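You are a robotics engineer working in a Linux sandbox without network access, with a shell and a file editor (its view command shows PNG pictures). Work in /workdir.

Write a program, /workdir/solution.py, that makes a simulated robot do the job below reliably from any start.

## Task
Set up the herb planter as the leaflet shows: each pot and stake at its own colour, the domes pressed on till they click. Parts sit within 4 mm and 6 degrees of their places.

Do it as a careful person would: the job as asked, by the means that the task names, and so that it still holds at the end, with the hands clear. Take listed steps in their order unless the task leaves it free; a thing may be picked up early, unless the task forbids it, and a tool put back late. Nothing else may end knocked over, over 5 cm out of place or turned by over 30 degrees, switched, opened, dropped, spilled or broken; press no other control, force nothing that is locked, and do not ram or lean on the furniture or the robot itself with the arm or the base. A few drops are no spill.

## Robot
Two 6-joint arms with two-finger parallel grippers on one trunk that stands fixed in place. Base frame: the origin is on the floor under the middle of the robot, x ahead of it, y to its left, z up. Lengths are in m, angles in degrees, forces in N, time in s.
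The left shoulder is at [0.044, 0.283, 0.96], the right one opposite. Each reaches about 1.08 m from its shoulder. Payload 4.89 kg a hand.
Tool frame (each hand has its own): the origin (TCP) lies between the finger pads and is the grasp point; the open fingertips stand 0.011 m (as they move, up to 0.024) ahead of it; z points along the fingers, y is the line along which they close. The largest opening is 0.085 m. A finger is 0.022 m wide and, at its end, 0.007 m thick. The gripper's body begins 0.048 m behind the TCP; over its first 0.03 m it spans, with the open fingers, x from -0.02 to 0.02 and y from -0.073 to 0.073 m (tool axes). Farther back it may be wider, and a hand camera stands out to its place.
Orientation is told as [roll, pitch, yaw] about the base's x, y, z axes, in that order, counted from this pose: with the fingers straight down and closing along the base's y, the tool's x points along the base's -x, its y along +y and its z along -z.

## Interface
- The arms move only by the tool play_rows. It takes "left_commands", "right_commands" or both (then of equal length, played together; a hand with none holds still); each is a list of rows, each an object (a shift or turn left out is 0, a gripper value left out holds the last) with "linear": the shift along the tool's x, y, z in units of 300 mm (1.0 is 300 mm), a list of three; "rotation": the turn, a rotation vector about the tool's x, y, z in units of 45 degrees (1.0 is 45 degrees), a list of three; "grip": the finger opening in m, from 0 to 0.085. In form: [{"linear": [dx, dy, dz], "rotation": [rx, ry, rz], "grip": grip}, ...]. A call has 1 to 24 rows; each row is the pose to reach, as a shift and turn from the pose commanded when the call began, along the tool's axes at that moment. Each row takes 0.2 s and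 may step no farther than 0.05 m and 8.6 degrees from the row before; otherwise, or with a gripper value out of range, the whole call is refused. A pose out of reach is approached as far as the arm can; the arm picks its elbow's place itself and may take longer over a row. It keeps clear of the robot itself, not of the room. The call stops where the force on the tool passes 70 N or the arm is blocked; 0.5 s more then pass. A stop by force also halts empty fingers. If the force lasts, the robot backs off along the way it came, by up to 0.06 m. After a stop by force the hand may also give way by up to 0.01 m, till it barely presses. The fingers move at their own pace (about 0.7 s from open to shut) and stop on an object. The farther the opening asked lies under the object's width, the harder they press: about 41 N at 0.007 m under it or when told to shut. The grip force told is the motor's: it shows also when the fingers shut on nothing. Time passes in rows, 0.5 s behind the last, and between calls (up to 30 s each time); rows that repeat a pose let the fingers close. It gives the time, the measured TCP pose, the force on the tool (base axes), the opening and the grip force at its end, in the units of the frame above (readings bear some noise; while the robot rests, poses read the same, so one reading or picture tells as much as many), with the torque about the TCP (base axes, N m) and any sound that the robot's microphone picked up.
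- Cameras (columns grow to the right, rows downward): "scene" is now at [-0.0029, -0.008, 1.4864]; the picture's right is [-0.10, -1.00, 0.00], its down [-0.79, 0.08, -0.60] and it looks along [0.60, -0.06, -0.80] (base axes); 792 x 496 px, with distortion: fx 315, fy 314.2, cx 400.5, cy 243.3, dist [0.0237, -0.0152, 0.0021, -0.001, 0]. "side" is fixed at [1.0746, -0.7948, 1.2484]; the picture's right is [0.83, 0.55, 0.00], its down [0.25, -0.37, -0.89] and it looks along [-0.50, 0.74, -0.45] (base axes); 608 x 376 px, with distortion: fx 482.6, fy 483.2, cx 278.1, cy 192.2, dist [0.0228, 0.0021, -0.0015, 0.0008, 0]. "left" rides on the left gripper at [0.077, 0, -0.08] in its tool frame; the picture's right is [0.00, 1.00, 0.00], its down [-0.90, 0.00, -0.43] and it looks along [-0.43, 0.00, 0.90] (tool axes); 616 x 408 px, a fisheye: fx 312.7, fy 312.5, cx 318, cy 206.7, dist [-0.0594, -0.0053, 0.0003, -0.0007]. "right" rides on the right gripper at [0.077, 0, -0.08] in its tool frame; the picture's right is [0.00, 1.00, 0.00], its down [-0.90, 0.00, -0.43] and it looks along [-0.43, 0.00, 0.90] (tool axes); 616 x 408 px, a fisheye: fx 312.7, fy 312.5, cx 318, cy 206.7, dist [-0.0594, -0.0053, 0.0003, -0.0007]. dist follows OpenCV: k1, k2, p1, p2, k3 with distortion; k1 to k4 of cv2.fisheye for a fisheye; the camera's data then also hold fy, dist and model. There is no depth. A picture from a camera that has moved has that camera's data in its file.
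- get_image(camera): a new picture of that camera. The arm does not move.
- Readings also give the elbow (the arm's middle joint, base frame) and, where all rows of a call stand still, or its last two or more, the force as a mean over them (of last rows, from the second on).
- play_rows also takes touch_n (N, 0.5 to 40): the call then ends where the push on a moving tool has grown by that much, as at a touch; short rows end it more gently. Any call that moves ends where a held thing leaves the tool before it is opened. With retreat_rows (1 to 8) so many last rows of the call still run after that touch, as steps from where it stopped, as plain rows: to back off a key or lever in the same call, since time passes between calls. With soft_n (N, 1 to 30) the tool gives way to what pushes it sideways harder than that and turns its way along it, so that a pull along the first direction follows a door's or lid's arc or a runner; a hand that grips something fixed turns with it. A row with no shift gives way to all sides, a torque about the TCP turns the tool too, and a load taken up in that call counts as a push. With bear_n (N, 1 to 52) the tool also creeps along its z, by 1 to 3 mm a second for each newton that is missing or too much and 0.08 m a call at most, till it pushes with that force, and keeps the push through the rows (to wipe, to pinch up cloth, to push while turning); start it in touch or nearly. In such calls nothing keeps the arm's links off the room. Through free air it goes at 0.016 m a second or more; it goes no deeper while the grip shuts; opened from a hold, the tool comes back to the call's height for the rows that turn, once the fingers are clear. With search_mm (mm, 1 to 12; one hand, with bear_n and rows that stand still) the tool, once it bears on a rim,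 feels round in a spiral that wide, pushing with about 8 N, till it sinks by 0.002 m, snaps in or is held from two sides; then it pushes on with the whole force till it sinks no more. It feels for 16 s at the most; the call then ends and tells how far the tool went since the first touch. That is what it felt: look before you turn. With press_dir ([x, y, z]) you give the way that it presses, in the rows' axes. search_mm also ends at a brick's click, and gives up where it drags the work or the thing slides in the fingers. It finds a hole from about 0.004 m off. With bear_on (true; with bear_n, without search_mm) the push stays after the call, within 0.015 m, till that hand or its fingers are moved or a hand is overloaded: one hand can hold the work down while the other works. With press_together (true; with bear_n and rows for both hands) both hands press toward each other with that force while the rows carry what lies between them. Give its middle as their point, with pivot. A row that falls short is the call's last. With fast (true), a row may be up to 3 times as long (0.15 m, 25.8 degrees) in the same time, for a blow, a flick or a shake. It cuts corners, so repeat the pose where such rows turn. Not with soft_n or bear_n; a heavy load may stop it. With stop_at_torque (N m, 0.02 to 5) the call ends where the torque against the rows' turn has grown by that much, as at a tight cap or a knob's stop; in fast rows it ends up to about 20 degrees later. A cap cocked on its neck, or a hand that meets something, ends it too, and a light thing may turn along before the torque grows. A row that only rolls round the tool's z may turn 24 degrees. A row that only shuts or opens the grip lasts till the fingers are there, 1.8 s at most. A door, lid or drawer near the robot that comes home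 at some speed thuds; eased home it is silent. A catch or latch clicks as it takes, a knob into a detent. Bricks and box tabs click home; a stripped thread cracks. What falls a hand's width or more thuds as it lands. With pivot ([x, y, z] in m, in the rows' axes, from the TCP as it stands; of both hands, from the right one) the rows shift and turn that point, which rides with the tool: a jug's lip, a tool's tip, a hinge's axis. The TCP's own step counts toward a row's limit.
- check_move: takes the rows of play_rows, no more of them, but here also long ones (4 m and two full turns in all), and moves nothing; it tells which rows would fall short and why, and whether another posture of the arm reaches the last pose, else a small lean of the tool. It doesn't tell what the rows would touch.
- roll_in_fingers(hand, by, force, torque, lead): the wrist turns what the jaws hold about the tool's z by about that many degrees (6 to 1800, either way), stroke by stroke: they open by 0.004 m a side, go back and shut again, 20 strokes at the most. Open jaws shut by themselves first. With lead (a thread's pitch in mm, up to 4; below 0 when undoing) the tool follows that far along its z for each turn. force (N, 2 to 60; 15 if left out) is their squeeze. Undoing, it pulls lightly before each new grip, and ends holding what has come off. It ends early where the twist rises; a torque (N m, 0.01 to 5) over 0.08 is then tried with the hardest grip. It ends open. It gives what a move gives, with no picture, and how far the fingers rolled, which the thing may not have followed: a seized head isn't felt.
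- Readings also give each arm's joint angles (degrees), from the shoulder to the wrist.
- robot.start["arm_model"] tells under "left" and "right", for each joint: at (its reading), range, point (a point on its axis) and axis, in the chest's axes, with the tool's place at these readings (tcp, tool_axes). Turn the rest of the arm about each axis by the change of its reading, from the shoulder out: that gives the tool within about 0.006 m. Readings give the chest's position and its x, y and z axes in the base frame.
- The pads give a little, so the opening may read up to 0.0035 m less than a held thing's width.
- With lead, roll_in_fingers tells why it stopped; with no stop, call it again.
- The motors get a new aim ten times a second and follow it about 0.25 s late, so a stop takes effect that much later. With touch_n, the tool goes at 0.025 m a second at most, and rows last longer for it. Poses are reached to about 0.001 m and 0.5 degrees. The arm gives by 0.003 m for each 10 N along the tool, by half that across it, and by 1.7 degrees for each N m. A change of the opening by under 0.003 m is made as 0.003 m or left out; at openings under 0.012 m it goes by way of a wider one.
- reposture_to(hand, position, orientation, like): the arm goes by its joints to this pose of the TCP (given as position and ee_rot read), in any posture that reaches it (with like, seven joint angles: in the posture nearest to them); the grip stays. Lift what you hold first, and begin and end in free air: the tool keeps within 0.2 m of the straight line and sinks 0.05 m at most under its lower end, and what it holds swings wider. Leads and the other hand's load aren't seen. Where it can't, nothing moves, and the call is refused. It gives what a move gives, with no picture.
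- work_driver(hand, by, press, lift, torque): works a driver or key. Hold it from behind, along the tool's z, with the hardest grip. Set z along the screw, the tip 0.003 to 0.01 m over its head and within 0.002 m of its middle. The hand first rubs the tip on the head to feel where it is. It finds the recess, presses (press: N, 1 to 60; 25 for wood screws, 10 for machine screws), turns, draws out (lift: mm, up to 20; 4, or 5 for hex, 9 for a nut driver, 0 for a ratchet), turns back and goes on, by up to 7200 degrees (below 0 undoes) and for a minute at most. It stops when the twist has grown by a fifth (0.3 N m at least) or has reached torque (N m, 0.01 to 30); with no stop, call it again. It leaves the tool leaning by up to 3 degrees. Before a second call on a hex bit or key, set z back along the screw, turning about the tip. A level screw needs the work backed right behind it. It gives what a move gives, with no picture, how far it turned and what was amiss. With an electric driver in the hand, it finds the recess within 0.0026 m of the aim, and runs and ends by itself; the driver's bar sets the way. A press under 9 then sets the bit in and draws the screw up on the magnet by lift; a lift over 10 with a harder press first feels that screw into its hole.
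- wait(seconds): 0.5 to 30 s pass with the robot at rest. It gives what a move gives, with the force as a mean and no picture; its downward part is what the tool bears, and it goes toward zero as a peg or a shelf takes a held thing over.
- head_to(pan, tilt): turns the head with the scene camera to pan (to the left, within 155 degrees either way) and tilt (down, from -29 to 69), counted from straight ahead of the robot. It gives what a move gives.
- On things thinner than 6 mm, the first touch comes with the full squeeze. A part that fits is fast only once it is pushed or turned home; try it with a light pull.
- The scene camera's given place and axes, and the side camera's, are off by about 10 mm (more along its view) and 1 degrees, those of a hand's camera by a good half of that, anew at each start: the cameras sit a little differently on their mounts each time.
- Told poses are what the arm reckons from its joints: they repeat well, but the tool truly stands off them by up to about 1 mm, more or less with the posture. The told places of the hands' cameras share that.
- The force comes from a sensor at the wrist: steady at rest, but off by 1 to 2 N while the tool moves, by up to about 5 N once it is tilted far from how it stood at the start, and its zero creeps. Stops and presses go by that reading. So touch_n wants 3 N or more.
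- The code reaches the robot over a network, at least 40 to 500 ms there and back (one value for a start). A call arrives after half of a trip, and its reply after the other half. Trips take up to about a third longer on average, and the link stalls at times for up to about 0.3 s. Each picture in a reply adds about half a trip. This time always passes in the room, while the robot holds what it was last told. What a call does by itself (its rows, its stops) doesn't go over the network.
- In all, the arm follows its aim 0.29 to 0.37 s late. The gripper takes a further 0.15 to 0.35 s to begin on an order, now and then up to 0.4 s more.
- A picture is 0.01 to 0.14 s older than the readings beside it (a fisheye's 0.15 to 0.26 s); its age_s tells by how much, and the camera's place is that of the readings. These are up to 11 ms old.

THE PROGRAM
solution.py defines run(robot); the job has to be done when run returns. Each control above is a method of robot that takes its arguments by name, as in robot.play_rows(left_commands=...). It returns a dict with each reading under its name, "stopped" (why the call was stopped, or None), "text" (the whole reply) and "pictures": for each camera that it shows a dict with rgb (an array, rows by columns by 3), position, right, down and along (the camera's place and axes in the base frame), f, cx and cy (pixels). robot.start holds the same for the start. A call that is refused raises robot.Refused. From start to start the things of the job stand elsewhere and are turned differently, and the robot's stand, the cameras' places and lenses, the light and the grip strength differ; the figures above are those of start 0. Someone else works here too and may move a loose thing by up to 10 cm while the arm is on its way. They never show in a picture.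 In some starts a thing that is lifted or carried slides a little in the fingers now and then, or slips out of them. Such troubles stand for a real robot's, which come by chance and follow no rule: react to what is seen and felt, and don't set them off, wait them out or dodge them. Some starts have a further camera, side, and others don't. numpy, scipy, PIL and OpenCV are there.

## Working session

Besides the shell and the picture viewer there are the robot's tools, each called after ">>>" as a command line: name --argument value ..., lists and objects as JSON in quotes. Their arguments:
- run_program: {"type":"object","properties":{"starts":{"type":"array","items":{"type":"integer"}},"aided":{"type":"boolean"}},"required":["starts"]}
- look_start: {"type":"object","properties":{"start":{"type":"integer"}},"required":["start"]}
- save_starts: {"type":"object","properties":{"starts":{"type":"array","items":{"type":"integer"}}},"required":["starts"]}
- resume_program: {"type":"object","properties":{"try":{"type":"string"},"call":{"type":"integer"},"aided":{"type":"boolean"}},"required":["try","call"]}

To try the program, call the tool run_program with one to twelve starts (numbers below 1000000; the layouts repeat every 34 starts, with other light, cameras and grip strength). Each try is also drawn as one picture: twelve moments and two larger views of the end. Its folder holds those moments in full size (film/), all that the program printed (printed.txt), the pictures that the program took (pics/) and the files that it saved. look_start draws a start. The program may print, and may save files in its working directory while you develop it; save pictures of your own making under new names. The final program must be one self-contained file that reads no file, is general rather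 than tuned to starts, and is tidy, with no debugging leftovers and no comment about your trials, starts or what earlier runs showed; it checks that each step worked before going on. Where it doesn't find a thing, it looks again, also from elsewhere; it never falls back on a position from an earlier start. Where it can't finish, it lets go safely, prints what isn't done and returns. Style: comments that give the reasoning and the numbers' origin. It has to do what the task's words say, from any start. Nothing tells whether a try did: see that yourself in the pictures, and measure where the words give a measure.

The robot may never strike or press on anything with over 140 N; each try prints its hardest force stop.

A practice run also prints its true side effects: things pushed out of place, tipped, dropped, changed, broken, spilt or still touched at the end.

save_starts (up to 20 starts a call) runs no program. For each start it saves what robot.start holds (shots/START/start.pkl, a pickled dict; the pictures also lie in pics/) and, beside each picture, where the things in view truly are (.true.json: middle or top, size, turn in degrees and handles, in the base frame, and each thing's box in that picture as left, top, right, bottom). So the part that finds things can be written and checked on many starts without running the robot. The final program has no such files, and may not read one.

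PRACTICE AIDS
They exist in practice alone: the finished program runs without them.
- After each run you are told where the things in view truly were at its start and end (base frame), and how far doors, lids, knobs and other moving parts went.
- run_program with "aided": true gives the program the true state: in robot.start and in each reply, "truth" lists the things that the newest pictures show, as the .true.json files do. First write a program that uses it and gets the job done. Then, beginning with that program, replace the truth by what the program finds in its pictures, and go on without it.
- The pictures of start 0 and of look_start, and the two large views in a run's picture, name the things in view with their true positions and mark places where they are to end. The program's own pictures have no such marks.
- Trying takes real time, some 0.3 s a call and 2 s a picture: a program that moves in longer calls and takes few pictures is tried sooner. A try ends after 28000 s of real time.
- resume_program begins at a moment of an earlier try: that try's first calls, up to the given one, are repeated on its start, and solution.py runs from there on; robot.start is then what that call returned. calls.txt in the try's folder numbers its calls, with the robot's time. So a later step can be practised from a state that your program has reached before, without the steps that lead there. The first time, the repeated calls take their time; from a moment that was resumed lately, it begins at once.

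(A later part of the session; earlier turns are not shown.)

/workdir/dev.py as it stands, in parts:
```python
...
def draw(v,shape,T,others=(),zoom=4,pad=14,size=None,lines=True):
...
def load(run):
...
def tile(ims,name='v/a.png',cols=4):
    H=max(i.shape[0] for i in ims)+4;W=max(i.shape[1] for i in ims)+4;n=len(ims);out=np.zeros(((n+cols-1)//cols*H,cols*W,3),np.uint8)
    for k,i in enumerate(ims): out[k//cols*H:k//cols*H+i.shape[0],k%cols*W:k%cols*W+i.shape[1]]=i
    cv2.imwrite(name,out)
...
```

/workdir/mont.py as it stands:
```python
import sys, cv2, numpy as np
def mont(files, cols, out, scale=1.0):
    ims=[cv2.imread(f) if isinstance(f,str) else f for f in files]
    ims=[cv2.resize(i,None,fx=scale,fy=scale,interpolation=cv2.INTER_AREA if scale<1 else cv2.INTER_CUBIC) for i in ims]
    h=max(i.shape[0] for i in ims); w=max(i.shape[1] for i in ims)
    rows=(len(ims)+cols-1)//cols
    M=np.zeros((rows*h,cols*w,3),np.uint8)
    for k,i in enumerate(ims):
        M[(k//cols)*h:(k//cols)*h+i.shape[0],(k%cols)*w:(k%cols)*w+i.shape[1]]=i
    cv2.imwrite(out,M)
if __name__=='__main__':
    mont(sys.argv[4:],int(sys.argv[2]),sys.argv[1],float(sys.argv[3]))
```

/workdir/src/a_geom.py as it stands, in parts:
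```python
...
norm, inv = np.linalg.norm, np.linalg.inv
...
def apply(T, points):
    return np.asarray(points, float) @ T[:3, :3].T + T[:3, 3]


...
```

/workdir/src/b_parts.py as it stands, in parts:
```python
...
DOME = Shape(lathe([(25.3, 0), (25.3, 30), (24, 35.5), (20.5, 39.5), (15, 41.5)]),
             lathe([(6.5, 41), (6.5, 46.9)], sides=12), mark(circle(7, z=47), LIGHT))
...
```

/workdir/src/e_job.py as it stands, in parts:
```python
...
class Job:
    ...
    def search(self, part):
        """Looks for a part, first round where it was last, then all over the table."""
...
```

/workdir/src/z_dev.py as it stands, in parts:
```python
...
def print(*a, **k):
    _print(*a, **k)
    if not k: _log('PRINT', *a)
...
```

```bash
cd /workdir; cat dev.py; cat stat.py; cat mkdev.sh; cat t7.py; cat t10.py; cat t12.py; ls runs | tail -40
```

```text
import glob,pickle,json,time,os
src=''.join(open(f).read() for f in sorted(glob.glob('/workdir/src/[a-y]_*.py')))
exec(compile(src,'sol','exec'))
from mont import mont
np.set_printoptions(suppress=True,precision=2,linewidth=170)
class FA:
    def __init__(s,m=None): s.mount=np.eye(4) if m is None else m
def draw(v,shape,T,others=(),zoom=4,pad=14,size=None,lines=True):
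    b,pl=outline(v,shape,T,others); c=v.project(apply(T,shape.points))
    ok=v.inside(c); c=c[ok] if ok.any() else np.array([[300,200.]])
    lo=np.maximum(c.min(0)-pad,0).astype(int); hi=np.minimum(c.max(0)+pad,v.rgb.shape[1::-1]).astype(int)
    if size: zoom=size/max(hi-lo)
    im=cv2.resize(v.rgb[lo[1]:hi[1],lo[0]:hi[0],::-1].clip(0,255).astype(np.uint8),None,fx=zoom,fy=zoom,interpolation=cv2.INTER_CUBIC)
    if lines:
        for m,a,q in zip(b[:,0],b[:,1],pl):
            p=((v.project(apply(T,[m-a*.2,m+a*.2]))-lo+.5)*zoom-.5)*16
            cv2.line(im,tuple(p[0].astype(int)),tuple(p[1].astype(int)),(255,255,0) if q else (255,0,255),1,cv2.LINE_AA,4)
    return im
K2=shift(575,-125,0)@turn(Z,-45)
def show(T,K=K2):
    L=inv(K)@T; return f'{L[:3,3]} r{rotvec(L)}'
A2={'left':FA(),'right':FA()}
def L(n,run='005_start2',h=None,op=85):
    d=pickle.load(open(f'runs/{run}/{n}.pkl','rb'))
    h=h or ('right' if n[:4] in('calR','gaug','mast','dome') else 'left')
    v=View(d['pic'],A2[h],op); v.name=n; return v
if os.path.exists('/workdir/m2.pkl'):
    for h,m in pickle.load(open('/workdir/m2.pkl','rb')).items(): A2[h].mount=m

def load(run):
    d=pickle.load(open(f'/workdir/runs/{run}/dev.pkl','rb'))
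    d['arms']={h:FA(m) for h,m in d['mounts'].items()}
    class VS:
        def __getitem__(s,i):
            if isinstance(i,(list,range,tuple)): return [s[k] for k in i]
            sh=d['shots'][i]; p=dict(sh['pic']); p['rgb']=cv2.imread(f'/workdir/runs/{run}/'+sh['file'])[...,::-1]
            v=View(p,d['arms'].get(sh['camera']),sh.get('opening',85)); v.index=i; v.tool=sh.get('tool'); return v
    d['v']=VS()
    return d
def tile(ims,name='v/a.png',cols=4):
    H=max(i.shape[0] for i in ims)+4;W=max(i.shape[1] for i in ims)+4;n=len(ims);out=np.zeros(((n+cols-1)//cols*H,cols*W,3),np.uint8)
    for k,i in enumerate(ims): out[k//cols*H:k//cols*H+i.shape[0],k%cols*W:k%cols*W+i.shape[1]]=i
    cv2.imwrite(name,out)
def truths(d):
    T={}
    for sh in d['shots'][:22]:
        for t in sh['truth'] or []: T[(t['name'],tuple(t['centre']))]=t
    return list(T.values())
NAMES = {'green': 'basil', 'yellow': 'dill', 'purple': 'thyme', 'red': 'cress'}
def terr(part,T,tr,K):
    n=part.name.split()
    key = 'clear dome' if n[0] == 'dome' else {'deck': 'pot deck', 'gauge': 'water gauge', 'mast': 'lamp mast', 'lamp': 'grow lamp', 'tank': 'none'}.get(n[0]) or NAMES[n[0]] + (' seedling pot' if n[1] == 'pot' else ' stake')
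    c = apply(T, {'pot': (0, 0, 35), 'deck': (0, 0, 4)}.get(n[-1] if n[0] != 'dome' else '', part.shape.centre))
    m=[x for x in tr if x['name']==key]
    if not m: return np.zeros(3),None
    x=min(m,key=lambda x:norm(np.multiply(x['centre'],1e3)-c))
    return K[:3,:3].T@(c-np.multiply(x['centre'],1e3)),x
def fakejob(d):
    class R: start=d['start']
    j=Job(R)
    for a in j.arms: a.mount=d['mounts'][a.side]
    return j
import sys,re,glob
run=sys.argv[1]
for f in sorted(glob.glob(f'runs/{run}_start*/log.txt')):
    out=[]; pecks={}
    for l in open(f):
        m=re.search(r'\] peck (.*?) \[',l)
        if m: pecks[m[1]]=pecks.get(m[1],0)+1
        m=re.search(r'\] held (.*?) \[.*slide\[(.*?)\]\[(.*?)\] q(\S+) ERR\[(.*?)\] t(\d+)',l)
        if m:
            s=list(map(float,m[2].split())); r=list(map(float,m[3].split())); e=list(map(float,m[5].split()))
            if max(map(abs,s))>1.8 or max(map(abs,r))>1.8 or max(map(abs,e))>2.2 or int(m[6])>2: out.append(f'   {l[:16]} held {m[1]} s{s} r{r} q{m[4]} E{e} t{m[6]}')
        if 'left the tool' in l and 'TEXT' in l or 'leant' in l or 'CHECK' in l: out.append('   '+l.strip()[:140])
        m=re.search(r'\] hover (.*?) \[.* q(\S+) ',l)
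        if m and float(m[2])<0.33: out.append('   '+l.strip()[:140])
    print(f.split('/')[1],{k[:14]:v for k,v in pecks.items() if v>3}); print('\n'.join(out[:12]))
#!/bin/sh
cd /workdir; cat src/[a-z]_*.py > solution.py
from dev import *
import dev
from truth import truth
class R: pass
NAMES = {'green': 'basil', 'yellow': 'dill', 'purple': 'thyme', 'red': 'cress'}
def setup(s):
    r=R(); r.start=pickle.load(open(f'shots/{s}/start.pkl','rb')); J=Job(r); T=truth(s); J.board=751
    dk=[x for x in T if x['name']=='pot deck'][0]; K=pose(np.multiply(dk['centre'],1e3)*[1,1,0])@turn(Z,dk['yaw'])
    domes=[x for x in T if 'dome' in x['name']]
    for p in J.parts:
        n=p.name.split()
        if n[0]=='tank': p.pose=K@shift(0,132,816); continue
        key = {'deck': 'pot deck', 'gauge': 'water gauge', 'mast': 'lamp mast', 'lamp': 'grow lamp','dome':'x'}.get(n[0]) or NAMES[n[0]] + (' seedling pot' if n[1] == 'pot' else ' stake')
        x=domes.pop() if key=='x' else [x for x in T if x['name']==key][0]
        c=np.array({'pot': (0, 0, 35), 'deck': (0, 0, 4)}.get(n[-1] if n[0] != 'dome' else '', p.shape.centre),float)
        p.pose=pose(np.multiply(x['centre'],1e3))@turn(Z,x['yaw'])@(turn(X,90) if n[0]=='mast' else np.eye(4))@shift(*-c)
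    return J,K
if __name__=='__main__':
  import sys
  for s in map(int,sys.argv[1:]):
    J,K=setup(s); out=[]; t=time.time()
    def note(w,p,cost,arm,g,a,b): out.append(f"{p.name[:6]}:{arm.side[0]}{cost:.0f}/{angle(a[:3,2],-Z):.0f}/q{arm.solve([a])[0][0,1]:.0f}")
    Job.plan.__globals__['note']=note; Arm.can=lambda *a:True; Job.park=lambda *a:None
    J.holders=[p.pose for p in J.parts if p.lift>30]
    for p in J.parts[1:]:
        try: J.active=J.plan(p)[0]
        except Trouble as e: out.append(str(e).upper())
        p.pose=p.goal
    print(s,f'{time.time()-t:.0f}s',' '.join(out))
import dev,sys
from dev import *
np.set_printoptions(precision=1,floatmode='fixed')
for run in sys.argv[1:]:
    d=load(run); vs=d['v'][range(16,22)]; j=fakejob(d); tr=truths(d); e=d['events'][1]; K=e['K']
    j.deck.pose=e['pose']; j.board=e['pose'][2,3]-18
    C=[]
    def note(what,part,*a):
        if what=='candidate': C.append((a[0],a[1]))
    dev.note=note
    print('==',run)
    for p in j.parts:
        if p is j.deck or os.environ.get('ONLY') and p.name not in os.environ['ONLY'].split(','): continue
        C.clear(); t=time.time()
        ok=j.find(p,vs,apply(j.deck.pose,(0,130,0)),520 if p.base else 330)
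        s=''
        if ok:
            er,x=terr(p,p.pose,tr,K); s=f'{er} t{angle(p.pose[:3,2],Z):.0f}/{x and x["tilt"]}'
        print(p.name[-12:].ljust(12),s,' '.join(f"{'*' if norm(terr(p,f.pose,tr,K)[0])<8 else ''}q{f.quality*100:.0f}s{sc*100:.0f}" for f,sc in C),f'{time.time()-t:.1f}s')
from dev import *
cases=[];seated=[]
for run in ('017_start0','017_start2','017_start11','017_start13','017_start29'):
    d=load(run)
    for e in d['events']:
        if e['what'] in('hover','check') and e['part'].endswith('pot') and not e['part'].startswith('dome') and e['shot']<50:
            col=e['part'].split()[0]
            t=[t for t in d['shots'][e['shot']]['truth'] if t['name']==NAMES[col]+' seedling pot'][0]
            if t['tilt']<3: (cases if e['what']=='hover' else seated).append((d['v'][e['views']],col,shift(*np.multiply(t['centre'],1e3))@shift(z=-35),e))
print(len(cases),len(seated))
def mk(tone,sz=52,sr=19.5,f0=36,f1=41,fr=26,r0=16,top=52):
    return Shape(lathe([(r0, 0), (22, f0)], tone=tone), lathe([(fr, f0), (fr, f1)], tone=tone),
                 lathe([(22, f1), (22, top)], tone=tone), mark(circle(sr, z=sz), -tone))
for kw in ({},dict(sz=53),dict(sz=54),dict(sz=53,sr=19.8),dict(sz=53,sr=20.1),dict(sz=53,f0=37),dict(sz=53,r0=17),dict(sz=53,f1=40),dict(sz=53.5,sr=19.8)):
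    S={c:mk(TONE[c],**kw) for c in NAMES}; out=[]
    for vs,col,T,e in cases[::2]:
        f=Fit(vs,S[col],T,(2,2,2,2,2,0)); out.append((f.quality,(f.pose-T)[2,3],angle(f.pose[:3,2],Z)))
    print(kw,np.mean(out,0),np.std(out,0))
S={c:mk(np.zeros(3),sz=53) for c in NAMES};S2={c:mk(TONE[c],sz=53) for c in NAMES}
for vs,col,T,e in seated:
    oth=[(DECK,e['poses']['deck'])]
    r=[]
    for s in (S,S2):
        f=Fit(vs,s[col],T,(1.2,1.2,.8,1.2,1.2,1.2),others=oth); r+=[round(f.quality,2),(f.pose-T)[:3,3]]
    print(col,*r)
003_start2
004_start2
005_start2
006_start2
007_start2
008_start2
009_start2
010_start2
011_start2
012_start2
013_start2
014_start2
015_start2
016_start0
016_start11
016_start13
016_start29
016_start31
016_start9
017_start0
017_start11
017_start13
017_start2
017_start29
017_start9
018_start0
018_start1
018_start10
018_start11
018_start13
018_start3
018_start4
018_start5
018_start6
018_start7
018_start8
018_start9
```

```bash
cd /workdir; mv stat.py stats.py; grep -v candidate runs/018_start0/log.txt | cut -c1-230 | sed -n 1,400p | grep -v "peck green stake" | head -120
```

```text
[28 54s p7] calibrated deck [ -0.0   0.0 767.8] t0.0 y0.0 q0.71 [74 71 67 75 72 73 74 59] [ 2.2 -2.8  3.5][-0.3  0.3 -0.5] ERR[ 0.6  1.2 -1.2] t0 y-0
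[57 109s p15] calibrated deck [ -1.1  -0.5 768.3] t0.0 y0.3 q0.73 [77 69 68 75 71 72 75 73] [  1.2   6.3 -12.7][-1.1  0.7 -0.6] ERR[-0.4  0.7 -0.7] t0 y-0
[57 109s p15] found tank [  0.8 133.5 814.0] t0.2 y-0.0 q0.52 [31 59 45]  
[82 155s p23] found green pot [-223.6   82.1  751.6] t0.8 y46.1 q0.46 [55 46 33]  ERR[-1.2  0.2  0.6] t0 y-0
[82 155s p23] found yellow pot [-305.9   -9.4  751.9] t1.2 y44.3 q0.61 [72 44]  ERR[-0.6 -0.3  0.9] t0 y-0
[82 155s p23] found purple pot [-326.5  137.6  751.3] t1.4 y45.4 q0.48 [67 36 31]  ERR[-0.4 -0.3  0.3] t0 y34
[82 155s p23] found red pot [-223.6   -8.6  751.2] t0.3 y44.8 q0.58 [61 53]  ERR[-0.7 -0.5  0.2] t0 y-0
[82 155s p23] found dome for the green pot [304.7  80.9 750.2] t0.7 y44.3 q0.47 [60 34 41]  ERR[ 0.6  0.1 -0.3] t0 y-0
[82 155s p23] found dome for the yellow pot [212.9  10.1 750.0] t1.7 y44.2 q0.45 [50 46 37]  ERR[-0.3 -0.5 -0.5] t0 y-10
[82 155s p23] found dome for the purple pot [333.8 -11.1 751.4] t1.2 y45.2 q0.43 [36 48 32]  ERR[-0.3  0.9  0.9] t0 y-124
[82 155s p23] found dome for the red pot [236.3  96.9 750.7] t1.9 y45.1 q0.40 [44 35 40]  ERR[-0.4 -0.5  0.2] t0 y-9
[82 155s p23] found green stake [-261.5  262.0  751.4] t0.2 y-179.6 q0.51 [57 46  0]  ERR[-1.7 -0.9  0.4] t0 y-0
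[82 155s p23] found yellow stake [-262.1  166.2  751.1] t0.2 y179.2 q0.59 [45 57 72]  ERR[-2.3 -0.5  0.1] t0 y-0
[82 155s p23] found purple stake [-261.7  309.9  751.4] t0.4 y-179.2 q0.56 [67 41 57]  ERR[-2.0 -1.0  0.4] t0 y-0
[82 155s p23] found red stake [-261.9  214.2  751.5] t0.1 y179.6 q0.60 [56 59 65]  ERR[-2.1 -0.7  0.5] t0 y-0
[82 155s p23] found gauge [221.1 181.5 749.0] t0.1 y46.2 q0.49 [62 59 22]  ERR[-0.5  0.5 -1.5] t0 y-0
[82 155s p23] found mast [294.5 131.1 765.5] t90.0 y-179.8 q0.60 [55 72 50]  ERR[-0.6  0.2 -0.6] t90 y-0
[82 155s p23] found lamp [ -1.6 319.5 750.9] t1.3 y0.3 q0.55 [64 44 52]  ERR[-2.0  0.2 -0.8] t0 y-0
[82 155s p23] plan deck cost 1.1 right [ -1.1   1.5 795.8] r[ 0.0 -0.0 90.0] -> [ -1.3 133.4 844.9] r[ 0.0 -0.0 90.0]
[85 189s p24] hover deck [ -1.1  -0.3 768.3] t0.1 y0.2 q0.74 [73]  ERR[-0.5  0.8 -0.7] t0 y-0
[85 189s p24] hover2 deck [ -1.0  -0.5 768.4] t0.1 y0.3 q0.74 [73 73 76 73]  ERR[-0.3  0.7 -0.6] t0 y-0
[89 197s p24] gripped deck [ -1.1   1.3 795.3] r[ 0.0 -0.0 90.0] F [-1.0  0.4  0.2] op 12.0 []
[92 202s p24] MOVED pot deck [ -1.0  -1.0 773.0] -> [ -0.0 132.0 847.0] t0 y-0
[92 202s p25] held deck [ -1.1 132.0 842.5] t0.6 y0.1 q0.61 [61] slide[ 0.0  0.0 -0.7][-0.2 -0.2 -0.2] q0.61/0.61 ERR[-0.6  0.3 -0.5] t0 y-0
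[92 202s p25] base tank [ -1.2 131.5 816.3] t0.2 y0.3 q0.59 [59] d[ 0.1  0.1 -0.1][-0.0 -0.0  0.3] 
[94 206s p25] peck deck [0.0 0.0] [-0.1  0.5 -0.9] F [-0.1 -0.3  0.0] op 12.0 []
[97 210s p25] MOVED pot deck [ -0.0 132.0 847.0] -> [ -1.0 131.0 821.0] t0 y-0
[97 210s p26] base tank [ -1.4 132.0 816.1] t0.1 y0.2 q0.58 [58] d[-0.1  0.4 -0.1][-0.0 -0.0 -0.1] 
[97 210s p26] check deck [ -1.3 131.1 816.7] t0.5 y0.4 q0.76 [75] off[ 0.1 -0.9 -0.4][0.4 0.1 0.2] ERR[-0.1 -0.0 -0.3] t0 y-0
[97 210s p26] plan green pot cost 0.2 right [-222.7   82.2  815.7] r[ 1.0  1.0 86.0] -> [-109.2  138.1  845.1] r[ 1.0 -0.0 70.0]
[100 214s p27] hover green pot [-223.2   81.2  752.4] t0.5 y46.1 q0.64 [64]  ERR[-1.1 -0.5  1.4] t0 y-0
[100 214s p27] hover2 green pot [-223.2   81.6  751.6] t0.6 y45.8 q0.52 [64 51 45 35]  ERR[-1.2 -0.1  0.6] t0 y-0
[104 222s p27] gripped green pot [-222.5   82.6  815.9] r[-0.0  1.0 86.0] F [-0.3 -0.2  0.2] op 44.0 []
[107 226s p27] MOVED basil seedling pot [-222.0   82.0  786.0] -> [-109.0  138.0  865.0] t1 y-15
[107 226s p28] held green pot [-109.9  137.8  830.5] t0.7 y70.4 q0.53 [52] slide[0.5 0.0 0.2][ 0.1 -0.1 -0.0] q0.53/0.53 ERR[-0.6 -0.2  0.5] t1 y-15
[107 226s p28] base deck [ -1.4 131.3 816.7] t0.5 y0.4 q0.53 [53] d[-0.2  0.3 -0.0][-0.0  0.0 -0.0] ERR[-0.3  0.2 -0.3] t0 y-0
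[110 233s p28] peck green pot [0.0 0.0] [-0.3  0.2  0.6] F [-0.6  0.5  0.7] op 44.0 []
[113 236s p28] MOVED basil seedling pot [-109.0  138.0  865.0] -> [-109.0  139.0  816.0] t0 y-15
[113 236s p29] base deck [ -1.5 131.2 816.8] t0.5 y0.4 q0.52 [51] d[-0.0 -0.1  0.1][0.0 0.0 0.0] ERR[-0.3  0.2 -0.2] t0 y-0
[113 236s p29] check green pot [-110.3  138.8  781.5] t0.5 y70.4 q0.60 [59] off[-0.7 -0.1  0.3][-0.8  0.3  0.0] ERR[-0.7 -0.1  0.5] t0 y-15
[113 236s p29] plan yellow pot cost 0.9 right [-306.2   -8.2  815.9] r[-1.0  1.0 94.0] -> [-46.4 138.7 845.1] r[ 1.0  0.0 30.0]
[116 241s p30] hover yellow pot [-305.6   -8.9  751.9] t0.7 y44.4 q0.74 [74]  ERR[-0.4 -0.1  0.9] t0 y-0
[116 241s p30] hover2 yellow pot [-305.7   -9.0  752.1] t0.7 y44.5 q0.66 [72 74 43]  ERR[-0.4 -0.2  1.1] t0 y-0
[120 249s p30] gripped yellow pot [-305.5   -9.0  816.1] r[-1.0  0.0 94.0] F [ 0.1 -0.1 -0.1] op 44.0 []
[123 255s p30] MOVED dill seedling pot [-305.0   -8.0  786.0] -> [-46.0 140.0 866.0] t1 y-64
[123 255s p31] held yellow pot [-47.1 140.0 832.7] t0.6 y30.4 q0.66 [65] slide[-0.4  0.3 -0.4][-0.1 -0.0 -0.0] q0.66/0.68 ERR[-0.7 -0.0  1.7] t1 y-64
[123 255s p31] base deck [ -1.1 131.2 816.8] t0.5 y0.4 q0.61 [61] d[ 0.3 -0.0  0.0][-0.0  0.0 -0.0] ERR[ 0.0  0.1 -0.2] t0 y-0
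[125 261s p31] peck yellow pot [0.0 0.0] [0.8 0.9 1.5] F [-0.4  0.4 -0.4] op 44.0 []
[126 262s p31] peck yellow pot [0.0 0.0] [1.0 0.8 1.4] F [-0.2  0.4  0.0] op 44.0 []
[129 266s p31] MOVED dill seedling pot [-46.0 140.0 866.0] -> [-45.0 140.0 816.0] t0 y-64
[129 266s p32] base deck [ -1.2 131.3 816.9] t0.5 y0.3 q0.60 [59] d[-0.1  0.0  0.1][-0.0  0.0 -0.0] ERR[-0.8 -0.5 -0.1] t0 y-0
[129 266s p32] check yellow pot [-46.4 138.8 782.4] t1.1 y30.3 q0.68 [67] off[-0.1 -0.5  1.2][-0.8  0.9 -0.0] ERR[-0.8 -0.6  1.4] t0 y-64
[129 266s p32] plan purple pot cost 0.8 right [-327.1  139.0  815.4] r[-1.0  1.0 95.0] -> [ 43.8 139.3 844.9] r[ 1.0  0.0 30.0]
[132 272s p33] hover purple pot [-326.6  138.3  751.4] t1.2 y45.6 q0.65 [64]  ERR[-0.5  0.3  0.4] t0 y34
[132 272s p33] hover2 purple pot [-326.5  138.0  752.1] t1.0 y45.7 q0.52 [63 64 34 28]  ERR[-0.4 -0.1  1.1] t0 y34
[136 280s p33] gripped purple pot [-327.0  138.6  816.3] r[-1.0  0.0 96.0] F [-0.2 -0.2 -0.4] op 43.7 []
[139 287s p33] MOVED thyme seedling pot [-326.0  139.0  786.0] -> [ 45.0 142.0 865.0] t1 y-31
[139 287s p34] held purple pot [ 44.1 141.1 830.9] t0.4 y30.7 q0.56 [56] slide[-0.1  0.2 -0.1][ 0.0 -0.0  0.0] q0.56/0.56 ERR[-0.6 -0.6  0.9] t1 y-31
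[139 287s p34] base deck [ -0.8 131.0 817.0] t0.5 y0.2 q0.53 [53] d[ 0.4 -0.2  0.1][ 0.0 -0.0 -0.1] ERR[-0.4 -0.8 -0.0] t0 y-0
[142 294s p34] peck purple pot [0.0 0.0] [ 0.0 -0.4  1.5] F [-0.2 -0.1  0.6] op 43.7 []
[143 295s p34] peck purple pot [0.0 0.0] [ 0.0 -0.4  1.4] F [-0.8 -0.3  0.9] op 43.7 []
[146 299s p34] MOVED thyme seedling pot [ 45.0 142.0 865.0] -> [ 45.0 139.0 816.0] t0 y-32
[146 299s p35] base deck [ -0.8 131.0 817.0] t0.5 y0.3 q0.62 [62] d[ 0.0 -0.0  0.0][0.0 0.0 0.1] ERR[-0.3 -0.8 -0.0] t0 y-0
[146 299s p35] check purple pot [ 43.3 138.3 782.4] t1.2 y29.7 q0.56 [56] off[-0.8 -1.2  1.5][-0.9  0.9 -0.6] ERR[-0.9 -0.2  1.4] t0 y-32
[146 299s p35] plan red pot cost 0.4 right [-223.3   -8.3  815.3] r[-0.0  0.0 85.0] -> [107.3 139.3 844.8] r[ 1.0 -0.0 50.0]
[149 303s p36] hover red pot [-223.0   -8.6  751.9] t0.3 y44.7 q0.70 [70]  ERR[-0.3 -0.5  0.9] t0 y-0
[149 303s p36] hover2 red pot [-223.2   -8.7  751.7] t0.5 y44.8 q0.62 [67 62 50]  ERR[-0.4 -0.5  0.7] t0 y-0
[153 311s p36] gripped red pot [-223.3   -8.4  815.7] r[ 0.0  0.0 85.0] F [-0.8 -0.2  0.0] op 43.7 []
[156 317s p36] MOVED cress seedling pot [-223.0   -8.0  786.0] -> [108.0 139.0 864.0] t0 y-35
[156 317s p37] held red pot [107.0 139.4 829.8] t0.4 y50.3 q0.59 [58] slide[-0.0  0.1 -0.2][ 0.1  0.3 -0.0] q0.59/0.60 ERR[-0.6 -0.0  0.8] t0 y-35
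[156 317s p37] base deck [ -0.7 130.8 816.9] t0.5 y0.4 q0.73 [73] d[ 0.1 -0.2 -0.1][ 0.0 -0.0  0.1] ERR[-0.2 -1.0 -0.1] t0 y-0
[159 324s p37] peck red pot [0.0 0.0] [-0.2 -0.2  1.1] F [-0.8 -0.4  0.4] op 43.7 []
[162 328s p37] MOVED cress seedling pot [108.0 139.0 864.0] -> [108.0 139.0 816.0] t0 y-35
[162 328s p38] base deck [ -0.8 131.0 816.9] t0.5 y0.4 q0.74 [73] d[-0.2  0.2  0.0][0.0 0.0 0.0] ERR[-0.4 -0.8 -0.1] t0 y-0
[162 328s p38] check red pot [106.2 138.6 781.9] t1.3 y50.3 q0.61 [60] off[-0.8 -1.4  1.2][-1.5  0.6 -0.1] ERR[-1.1 -0.1  0.9] t0 y-35
[162 328s p38] plan dome for the green pot cost 1.6 right [304.9  81.2 786.3] r[-0.0  1.0 34.0] -> [-108.7  137.9  858.5] r[  1.0  -0.0 120.0]
[165 334s p39] hover dome for the green pot [303.7  80.9 751.4] t0.1 y44.1 q0.60 [60]  ERR[-0.5 -0.1  0.9] t0 y-0
[165 334s p39] hover2 dome for the green pot [303.9  80.9 751.1] t0.4 y44.0 q0.48 [57 45 42 35]  ERR[-0.2 -0.0  0.6] t0 y-0
[169 342s p39] gripped dome for the green pot [303.3  80.6 786.8] r[-0.0  0.0 34.0] F [-0.4  0.3  0.0] op 49.6 []
[172 348s p39] MOVED clear dome [304.0  81.0 774.0] -> [-109.0  139.0  884.0] t1 y84
[172 348s p40] held dome for the green pot [-109.2  139.1  862.7] t2.2 y120.1 q0.38 [37] slide[0.8 0.2 1.9][ 0.0 -1.7 -0.0] q0.10/0.38 ERR[ 0.5 -0.7  2.2] t1 y84
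[172 348s p40] base deck [ -1.1 131.8 817.0] t0.6 y0.4 q0.75 [74] d[-0.3  0.8  0.1][0.0 0.0 0.0] ERR[-0.7  0.0  0.0] t0 y-0
[174 352s p40] peck dome for the green pot [0.0 0.0] [ 0.3 -0.1  2.5] F [-0.8 -0.1  0.6] op 50.7 []
[175 354s p40] peck dome for the green pot [0.0 0.0] [0.2 0.1 2.4] F [-0.6  0.4  1.0] op 50.7 []
[176 355s p40] peck dome for the green pot [0.0 0.0] [0.3 0.4 2.0] F [-2.8 -1.3 11.1] op 50.7 []
[179 360s p40] MOVED clear dome [-109.0  139.0  884.0] -> [-109.0  140.0  846.0] t0 y85
[179 360s p41] base deck [ -1.3 131.9 817.2] t0.6 y0.4 q0.71 [71] d[-0.2  0.0  0.2][0.0 0.0 0.0] ERR[-0.9  0.1  0.2] t0 y-0
[179 360s p41] check dome for the green pot [-109.6  139.4  824.8] t0.5 y120.6 q0.62 [62] off[-0.3  0.5  2.1][-0.2  0.2  0.1] ERR[-0.1 -1.1  2.3] t0 y85
[182 364s p41] pressed dome for the green pot [-109.2  139.8  893.2] r[ -0.0  -0.0 121.0] F [-0.9  0.2  3.1] op 0.0 [] 4
[183 367s p41] TEXT ['heard: snap']
[183 367s p41] pressed dome for the green pot [-109.0  140.1  891.5] r[ -0.0  -1.0 121.0] F [-6.3 -3.9 29.5] op 0.0 ['heard: snap'] 30
[184 369s p41] plan dome for the yellow pot cost 1.4 right [212.4  11.1 786.1] r[-2.0 -0.0 44.0] -> [-46.2 139.1 858.5] r[ 1.0  0.0 30.0]
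[187 377s p42] hover dome for the yellow pot [211.7  11.0 751.4] t0.2 y43.5 q0.56 [56]  ERR[-1.2 -0.2  0.9] t0 y-10
[187 377s p42] hover2 dome for the yellow pot [211.9  11.1 750.8] t0.2 y43.0 q0.46 [55 46 42 28]  ERR[-0.9 -0.1  0.3] t0 y-10
[191 386s p42] gripped dome for the yellow pot [212.5  10.5 786.9] r[-0.0  0.0 43.0] F [-0.3 -0.1  2.4] op 49.6 ['heard: snap']
[194 392s p42] MOVED clear dome [-109.0  140.0  846.0] -> [-46.0 138.0 881.0] t1 y-23
[194 392s p43] held dome for the yellow pot [-47.2 138.4 864.2] t0.6 y30.8 q0.14 [14] slide[-0.0  0.3  0.1][-0.1 -0.1  0.0] q0.14/0.20 ERR[-0.7 -0.0  6.7] t1 y-23
[194 392s p43] base deck [ -1.0 131.8 817.4] t0.6 y0.3 q0.57 [57] d[ 0.3 -0.1  0.2][-0.0  0.0 -0.2] ERR[-0.6 -0.0  0.4] t0 y-0
[196 395s p43] peck dome for the yellow pot [0.0 0.0] [0.1 0.3 6.4] F [ 0.2 -1.1  0.5] op 50.7 []
[197 397s p43] peck dome for the yellow pot [0.0 0.0] [0.1 0.5 6.3] F [ 0.3 -1.0  0.6] op 50.7 []
[198 398s p43] peck dome for the yellow pot [0.0 0.0] [0.2 0.8 6.0] F [-0.4 -0.5  0.6] op 50.7 []
[201 402s p43] MOVED clear dome [-46.0 138.0 881.0] -> [-109.0  140.0  845.0] t0 y85
[201 402s p43] MOVED clear dome [213.0  11.0 774.0] -> [-45.0 140.0 846.0] t0 y-23
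[201 402s p44] base deck [ -1.1 131.5 817.5] t0.6 y0.2 q0.64 [64] d[-0.1 -0.2  0.1][-0.0  0.0 -0.1] ERR[-0.7 -0.3  0.5] t0 y-0
[201 402s p44] check dome for the yellow pot [-47.2 139.2 828.0] t1.3 y30.3 q0.71 [70] off[-1.1 -0.1  5.2][ 0.3 -1.3  0.1] ERR[-2.7 -0.7  5.5] t0 y-23
[204 407s p44] pressed dome for the yellow pot [-48.1 138.6 893.8] r[-0.0  0.0 30.0] F [-1.2  0.2  0.3] op 0.0 [] 4
[205 410s p44] pressed dome for the yellow pot [-47.8 139.3 892.8] r[ 0.0 -0.0 30.0] F [-3.3 -2.0 29.7] op 0.0 [] 30
[206 413s p44] TEXT ['heard: snap']
[206 413s p44] pressed dome for the yellow pot [-48.0 139.3 891.6] r[ 1.0 -1.0 30.0] F [-9.0 -5.9 52.9] op 0.0 ['heard: snap'] 52
[207 415s p44] plan dome for the purple pot cost 1.4 right [334.4 -10.6 787.5] r[-1.0  1.0 35.0] -> [ 44.0 139.3 858.5] r[ 1.0  0.0 40.0]
[210 421s p45] hover dome for the purple pot [333.5 -11.3 752.1] t0.0 y45.1 q0.63 [62]  ERR[-1.0  0.4  1.6] t0 y-124
[210 421s p45] hover2 dome for the purple pot [333.7 -11.1 751.4] t0.3 y45.0 q0.50 [60 27 62 29]  ERR[-0.7  0.6  0.9] t0 y-124
[214 429s p45] gripped dome for the purple pot [333.4 -11.4 787.3] r[ 0.0  0.0 35.0] F [-0.1  0.6  0.0] op 49.6 ['heard: snap']
[217 435s p45] MOVED clear dome [-45.0 140.0 846.0] -> [ 44.0 139.0 887.0] t1 y-119
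[217 435s p45] MOVED clear dome [-109.0  140.0  845.0] -> [-45.0 141.0 845.0] t0 y-23
[217 435s p46] held dome for the purple pot [ 43.5 139.6 863.8] t0.7 y40.4 q0.15 [15] slide[-0.2  0.1 -0.2][-0.0 -0.2  0.0] q0.15/0.10 ERR[-0.6 -0.2  0.3] t1 y-119
[217 435s p46] base deck [ -0.8 131.1 817.6] t0.6 y0.1 q0.56 [55] d[ 0.4 -0.4  0.1][ 0.0 -0.0 -0.1] ERR[-0.3 -0.7  0.6] t0 y-0
[219 439s p46] peck dome for the purple pot [0.0 0.0] [0.3 0.2 0.6] F [-0.4  0.0  0.4] op 50.7 []
[222 442s p46] MOVED clear dome [ 44.0 139.0 887.0] -> [ 46.0 139.0 846.0] t0 y-119
[222 442s p46] MOVED clear dome [335.0 -12.0 774.0] -> [-109.0  141.0  845.0] t0 y85
```

View /workdir/start0/pics/000_scene.png

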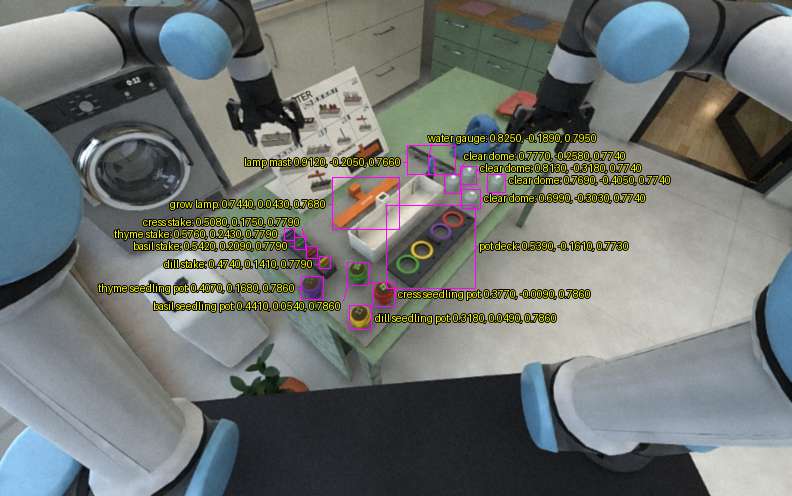

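```bash
cd /workdir; cat > t13.py <<'E'
from dev import *
ims=[]
for run in ('018_start0','018_start1','018_start10','018_start11'):
    d=load(run)
    for e in [e for e in d['events'] if e['what']=='held' and e['part'].startswith('dome')][1:3]:
        v=d['v'][e['shot']]
        tr=d['shots'][e['shot']]['truth']
        T=e['tool']@e['held']; c=apply(T,DOME.centre)
        x=min([t for t in tr if t['name']=='clear dome'],key=lambda t:norm(np.multiply(t['centre'],1e3)-c))
        Tt=T.copy(); Tt[:3,3]+=np.multiply(x['centre'],1e3)-c
        print(run,e['shot'],np.multiply(x['centre'],1e3)-c,x['size'])
        ims+=[draw(v,DOME,Tt,size=380,lines=False),draw(v,DOME,Tt,size=380)]
tile(ims[:12],'v/a.png',4)
E
python3 t13.py
```

```text
018_start0 43 [ 0.65 -0.2  -6.81] [0.051, 0.051, 0.047]
018_start0 46 [ 0.85 -0.31 -0.01] [0.051, 0.051, 0.047]
018_start1 43 [-0.38 -0.31  0.39] [0.051, 0.051, 0.047]
018_start1 46 [-0.71  0.24 -0.31] [0.051, 0.051, 0.047]
018_start10 43 [-0.03 -0.01 -0.71] [0.051, 0.051, 0.047]
018_start10 49 [ 0.47  0.07 -0.41] [0.051, 0.051, 0.047]
018_start11 43 [-0.35  0.5   1.49] [0.051, 0.051, 0.047]
018_start11 49 [-1.16  0.2   0.79] [0.051, 0.051, 0.047]
```

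View /workdir/v/a.png

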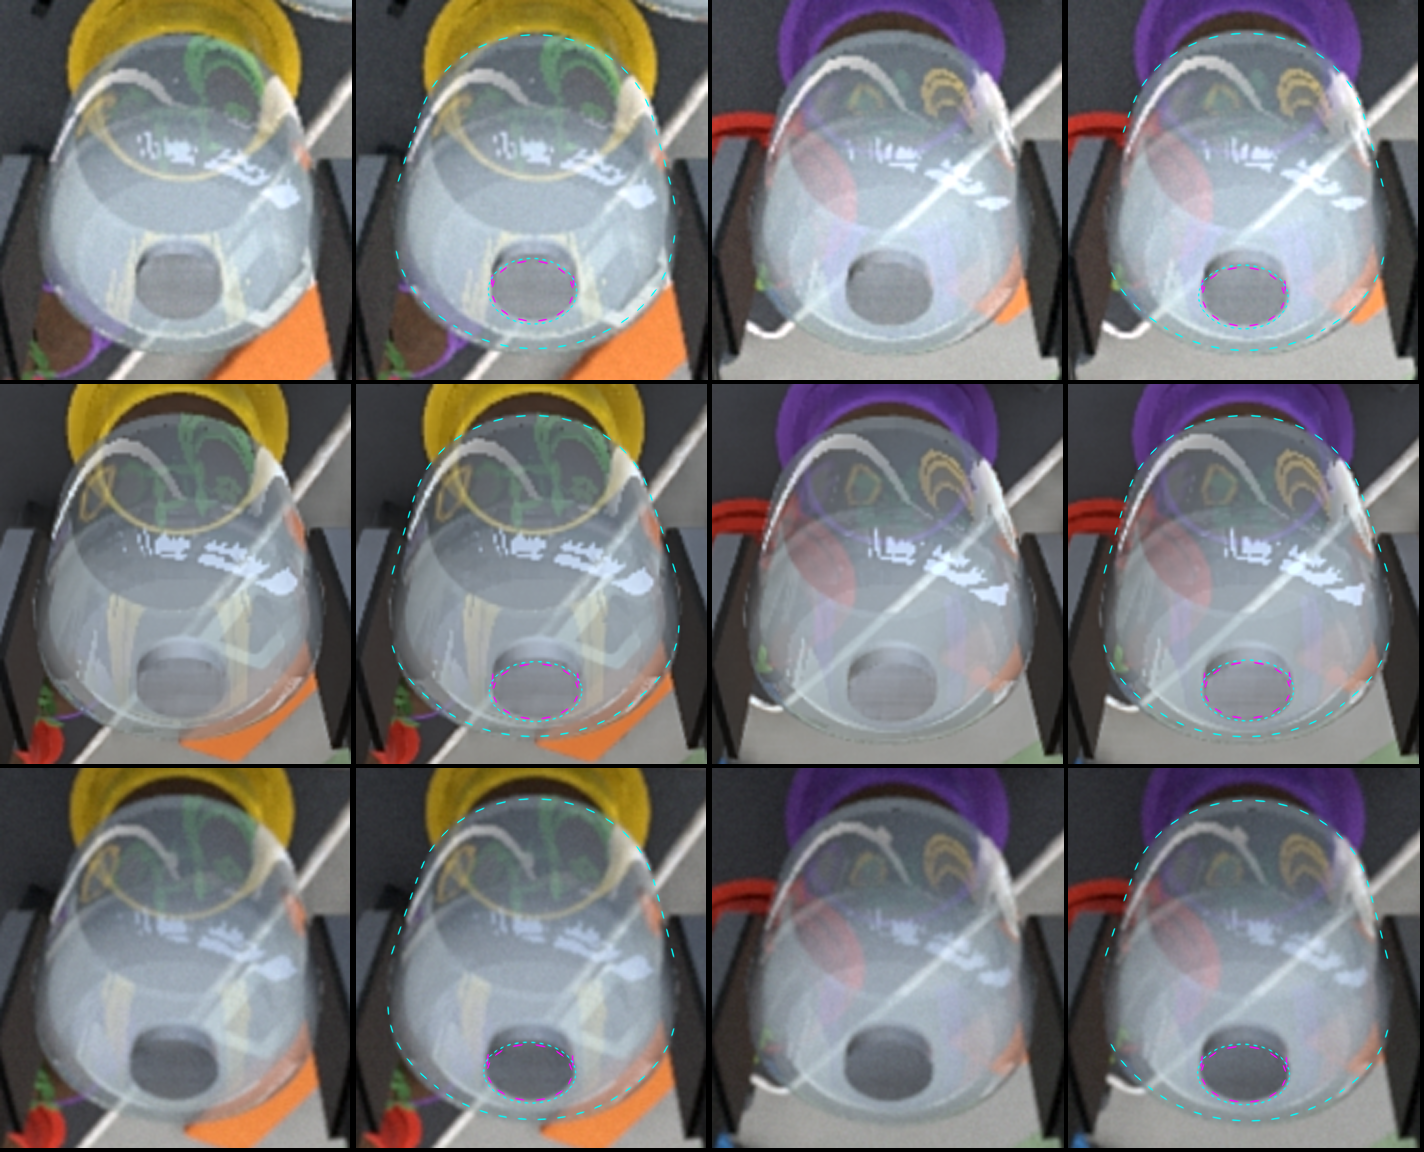

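```bash
cd /workdir; cat > t14.py <<'E'
import re,glob,sys
for f in sorted(glob.glob(f'runs/{sys.argv[1]}_start*/log.txt')):
    cur=None;out=[]
    for l in open(f):
        m=re.search(r'\] plan (.*?) cost \S+ (\w+) .*-> \[.*?\] r\[(.*?)\]',l)
        if m: cur=dict(n=m[1],arm=m[2][0],r=m[3],p=[],pin=[]); out.append(cur)
        m=re.search(r'\] peck (.*?) \[(.*?)\] \[(.*?)\]',l)
        if m: cur['p'].append(list(map(float,m[3].split())))
        m=re.search(r'\] pinned .* high (\S+)',l)
        if m: cur['pin'].append(m[1])
    print(f.split('/')[1])
    for c in out:
        if c['p'] and not('pot' in c['n'] or 'deck' in c['n']):
            ok=[i for i,p in enumerate(c['p']) if p[2]<15]
            print('  ',c['n'].ljust(13),c['arm'],[int(float(x)) for x in c['r'].split()],'n',ok[0]+1 if ok else f"FAIL{len(c['p'])}",c['p'][ok[0]] if ok else '',c['pin'])
E
python3 t14.py 018
```

```text
018_start0
   green stake   r [12, -12, 90] n 2 [-0.4, -0.3, -0.1] []
   yellow stake  r [12, -12, 90] n FAIL48  []
   purple stake  r [1, 0, 90] n 2 [0.6, -0.2, -0.1] []
   red stake     r [12, -12, 90] n 6 [0.1, -0.6, 1.0] []
   gauge         r [1, 0, 40] n 1 [-0.1, -0.9, 1.8] []
   mast          r [35, -35, 85] n 1 [0.1, 1.1, -1.1] []
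   lamp          l [0, 0, 0] n 1 [0.8, 0.6, 1.7] []
018_start1
   green stake   r [12, -12, 90] n 1 [0.5, 0.9, -0.1] []
   yellow stake  r [0, 0, 90] n 1 [-0.1, 0.7, -0.9] []
   purple stake  r [12, -11, 90] n 1 [0.1, 0.4, -0.2] []
   red stake     r [0, 0, 90] n 1 [0.4, -0.5, 0.3] []
   gauge         r [0, 0, 30] n 1 [-0.5, 0.3, -0.6] []
   mast          r [35, -35, 85] n 2 [-0.1, 0.2, -0.1] []
   lamp          l [0, -15, 0] n 1 [0.4, -1.0, 14.6] []
018_start10
   green stake   r [0, 0, 90] n 3 [-0.4, 0.7, -0.1] ['-1.7']
   yellow stake  r [0, 0, 90] n 1 [0.3, -0.1, -1.0] []
   purple stake  r [0, 0, 90] n 1 [-0.3, -0.3, 0.4] []
   red stake     r [0, 0, 90] n 2 [0.0, 0.3, 0.1] ['-0.9']
   gauge         r [0, 0, 30] n 1 [0.5, -0.1, -0.6] []
   mast          r [35, -35, 85] n 1 [0.5, 0.2, -0.8] []
   lamp          l [0, -15, 0] n 1 [0.9, 0.3, 1.8] []
018_start11
   green stake   r [0, 0, 90] n 2 [-0.1, 0.0, 0.2] ['-1.2']
   yellow stake  r [12, -12, 89] n 5 [0.7, 0.2, -0.2] []
   purple stake  r [12, -12, 89] n 1 [-0.1, 0.2, 1.3] []
   red stake     r [0, 0, 90] n 1 [0.1, -0.1, 0.2] []
   gauge         r [0, 0, 30] n 1 [0.5, -0.8, -1.0] []
   mast          r [35, -35, 85] n 2 [0.5, 0.5, 0.4] []
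   lamp          l [12, -12, 89] n 1 [0.4, -0.1, -0.7] []
018_start13
   green stake   l [0, 0, 90] n 1 [0.5, 0.6, -2.2] []
   yellow stake  l [0, 0, 90] n 2 [-0.4, 0.1, -0.1] ['-1.3']
   purple stake  l [12, -12, 89] n 1 [0.2, 0.2, 0.1] []
   red stake     l [0, 0, 90] n 2 [0.5, -0.4, -0.1] []
   gauge         l [1, 15, -10] n 1 [-0.2, -0.0, -2.9] []
   mast          l [35, -35, 85] n 1 [0.7, 0.8, -0.1] []
   lamp          l [0, -15, 0] n 1 [0.1, 0.0, 2.3] []
018_start3
   green stake   r [0, 0, 90] n 3 [-0.1, 0.2, 0.1] ['-2.3']
   yellow stake  r [12, -12, 89] n 1 [0.2, -0.4, -1.4] []
   purple stake  r [12, -12, 90] n 1 [-0.0, 0.0, -1.0] []
   red stake     r [0, 0, 90] n 2 [0.4, 0.6, 0.2] ['-0.9']
   gauge         r [44, -4, 164] n 1 [-0.1, -0.5, -0.5] []
   mast          r [35, -35, 85] n 1 [0.3, 0.4, -1.0] []
   lamp          l [0, -15, 0] n 1 [1.0, 0.2, 0.9] []
018_start4
   green stake   r [0, 0, 90] n 1 [0.8, 0.3, -0.3] []
   yellow stake  r [12, -12, 90] n 1 [0.3, 0.5, -0.4] []
   purple stake  r [12, -12, 90] n 1 [0.1, -0.0, 1.4] []
   red stake     r [0, 0, 90] n 1 [-0.1, -0.3, 0.0] []
   gauge         r [22, -2, 169] n 1 [0.4, -0.1, -1.0] []
   mast          r [35, -35, 85] n 1 [0.2, 0.9, -0.5] []
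   lamp          l [0, -1, 90] n 1 [0.6, 0.3, 2.4] []
018_start5
   green stake   r [0, 0, 90] n 3 [-0.3, 0.3, -0.5] []
   yellow stake  r [0, 0, 90] n 1 [0.1, 0.1, -1.1] []
   purple stake  r [12, -12, 90] n 2 [0.0, 0.5, 0.3] ['1.0']
   red stake     r [0, 0, 90] n 1 [0.2, -0.2, -0.0] []
   gauge         r [44, -4, 165] n 1 [0.5, 0.0, 0.1] []
   mast          r [35, -35, 85] n FAIL48  []
018_start6
   green stake   r [12, -12, 89] n 2 [-0.4, 0.1, 0.1] ['-1.0']
   yellow stake  r [12, -12, 90] n 2 [-0.5, -0.1, -0.2] []
   purple stake  r [12, -12, 90] n 1 [-0.8, 0.8, 0.6] []
   red stake     r [0, 0, 90] n 1 [0.5, -0.3, -0.6] []
   gauge         r [0, 0, 160] n 1 [-0.4, -0.4, -1.1] []
   mast          r [35, -35, 85] n 1 [-0.1, 0.6, -1.2] []
   lamp          l [0, -15, 0] n 1 [0.2, 0.1, 1.3] []
018_start7
   green stake   r [11, -11, 89] n FAIL48  ['-0.8']
   yellow stake  r [0, 0, 90] n 2 [0.4, 0.3, -0.1] ['-1.4']
   purple stake  r [12, -11, 89] n 1 [0.6, 0.2, 0.4] []
   red stake     r [0, 0, 90] n 3 [0.2, 0.3, 0.2] ['-1.1']
   gauge         r [0, 1, 160] n 1 [0.1, -0.3, -0.5] []
   mast          r [35, -35, 85] n 3 [0.2, 0.6, -1.0] ['-1.5']
   lamp          l [0, -15, 0] n 2 [0.5, -0.2, 0.7] ['-1.0']
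018_start8
   green stake   r [0, 0, 90] n 3 [-0.6, 0.0, 0.1] ['-1.1']
   yellow stake  r [12, -11, 89] n FAIL48  ['-1.0']
   purple stake  r [12, -11, 89] n 3 [-0.7, 0.5, 0.3] ['-1.1']
   red stake     r [0, 0, 90] n 2 [-0.6, 0.3, -0.8] []
   gauge         r [0, 0, 160] n 1 [0.2, 0.1, -0.8] []
   mast          r [35, -35, 85] n 2 [-0.4, 0.9, -0.2] []
   lamp          l [0, -15, 0] n 1 [0.1, -0.4, -0.2] []
018_start9
```

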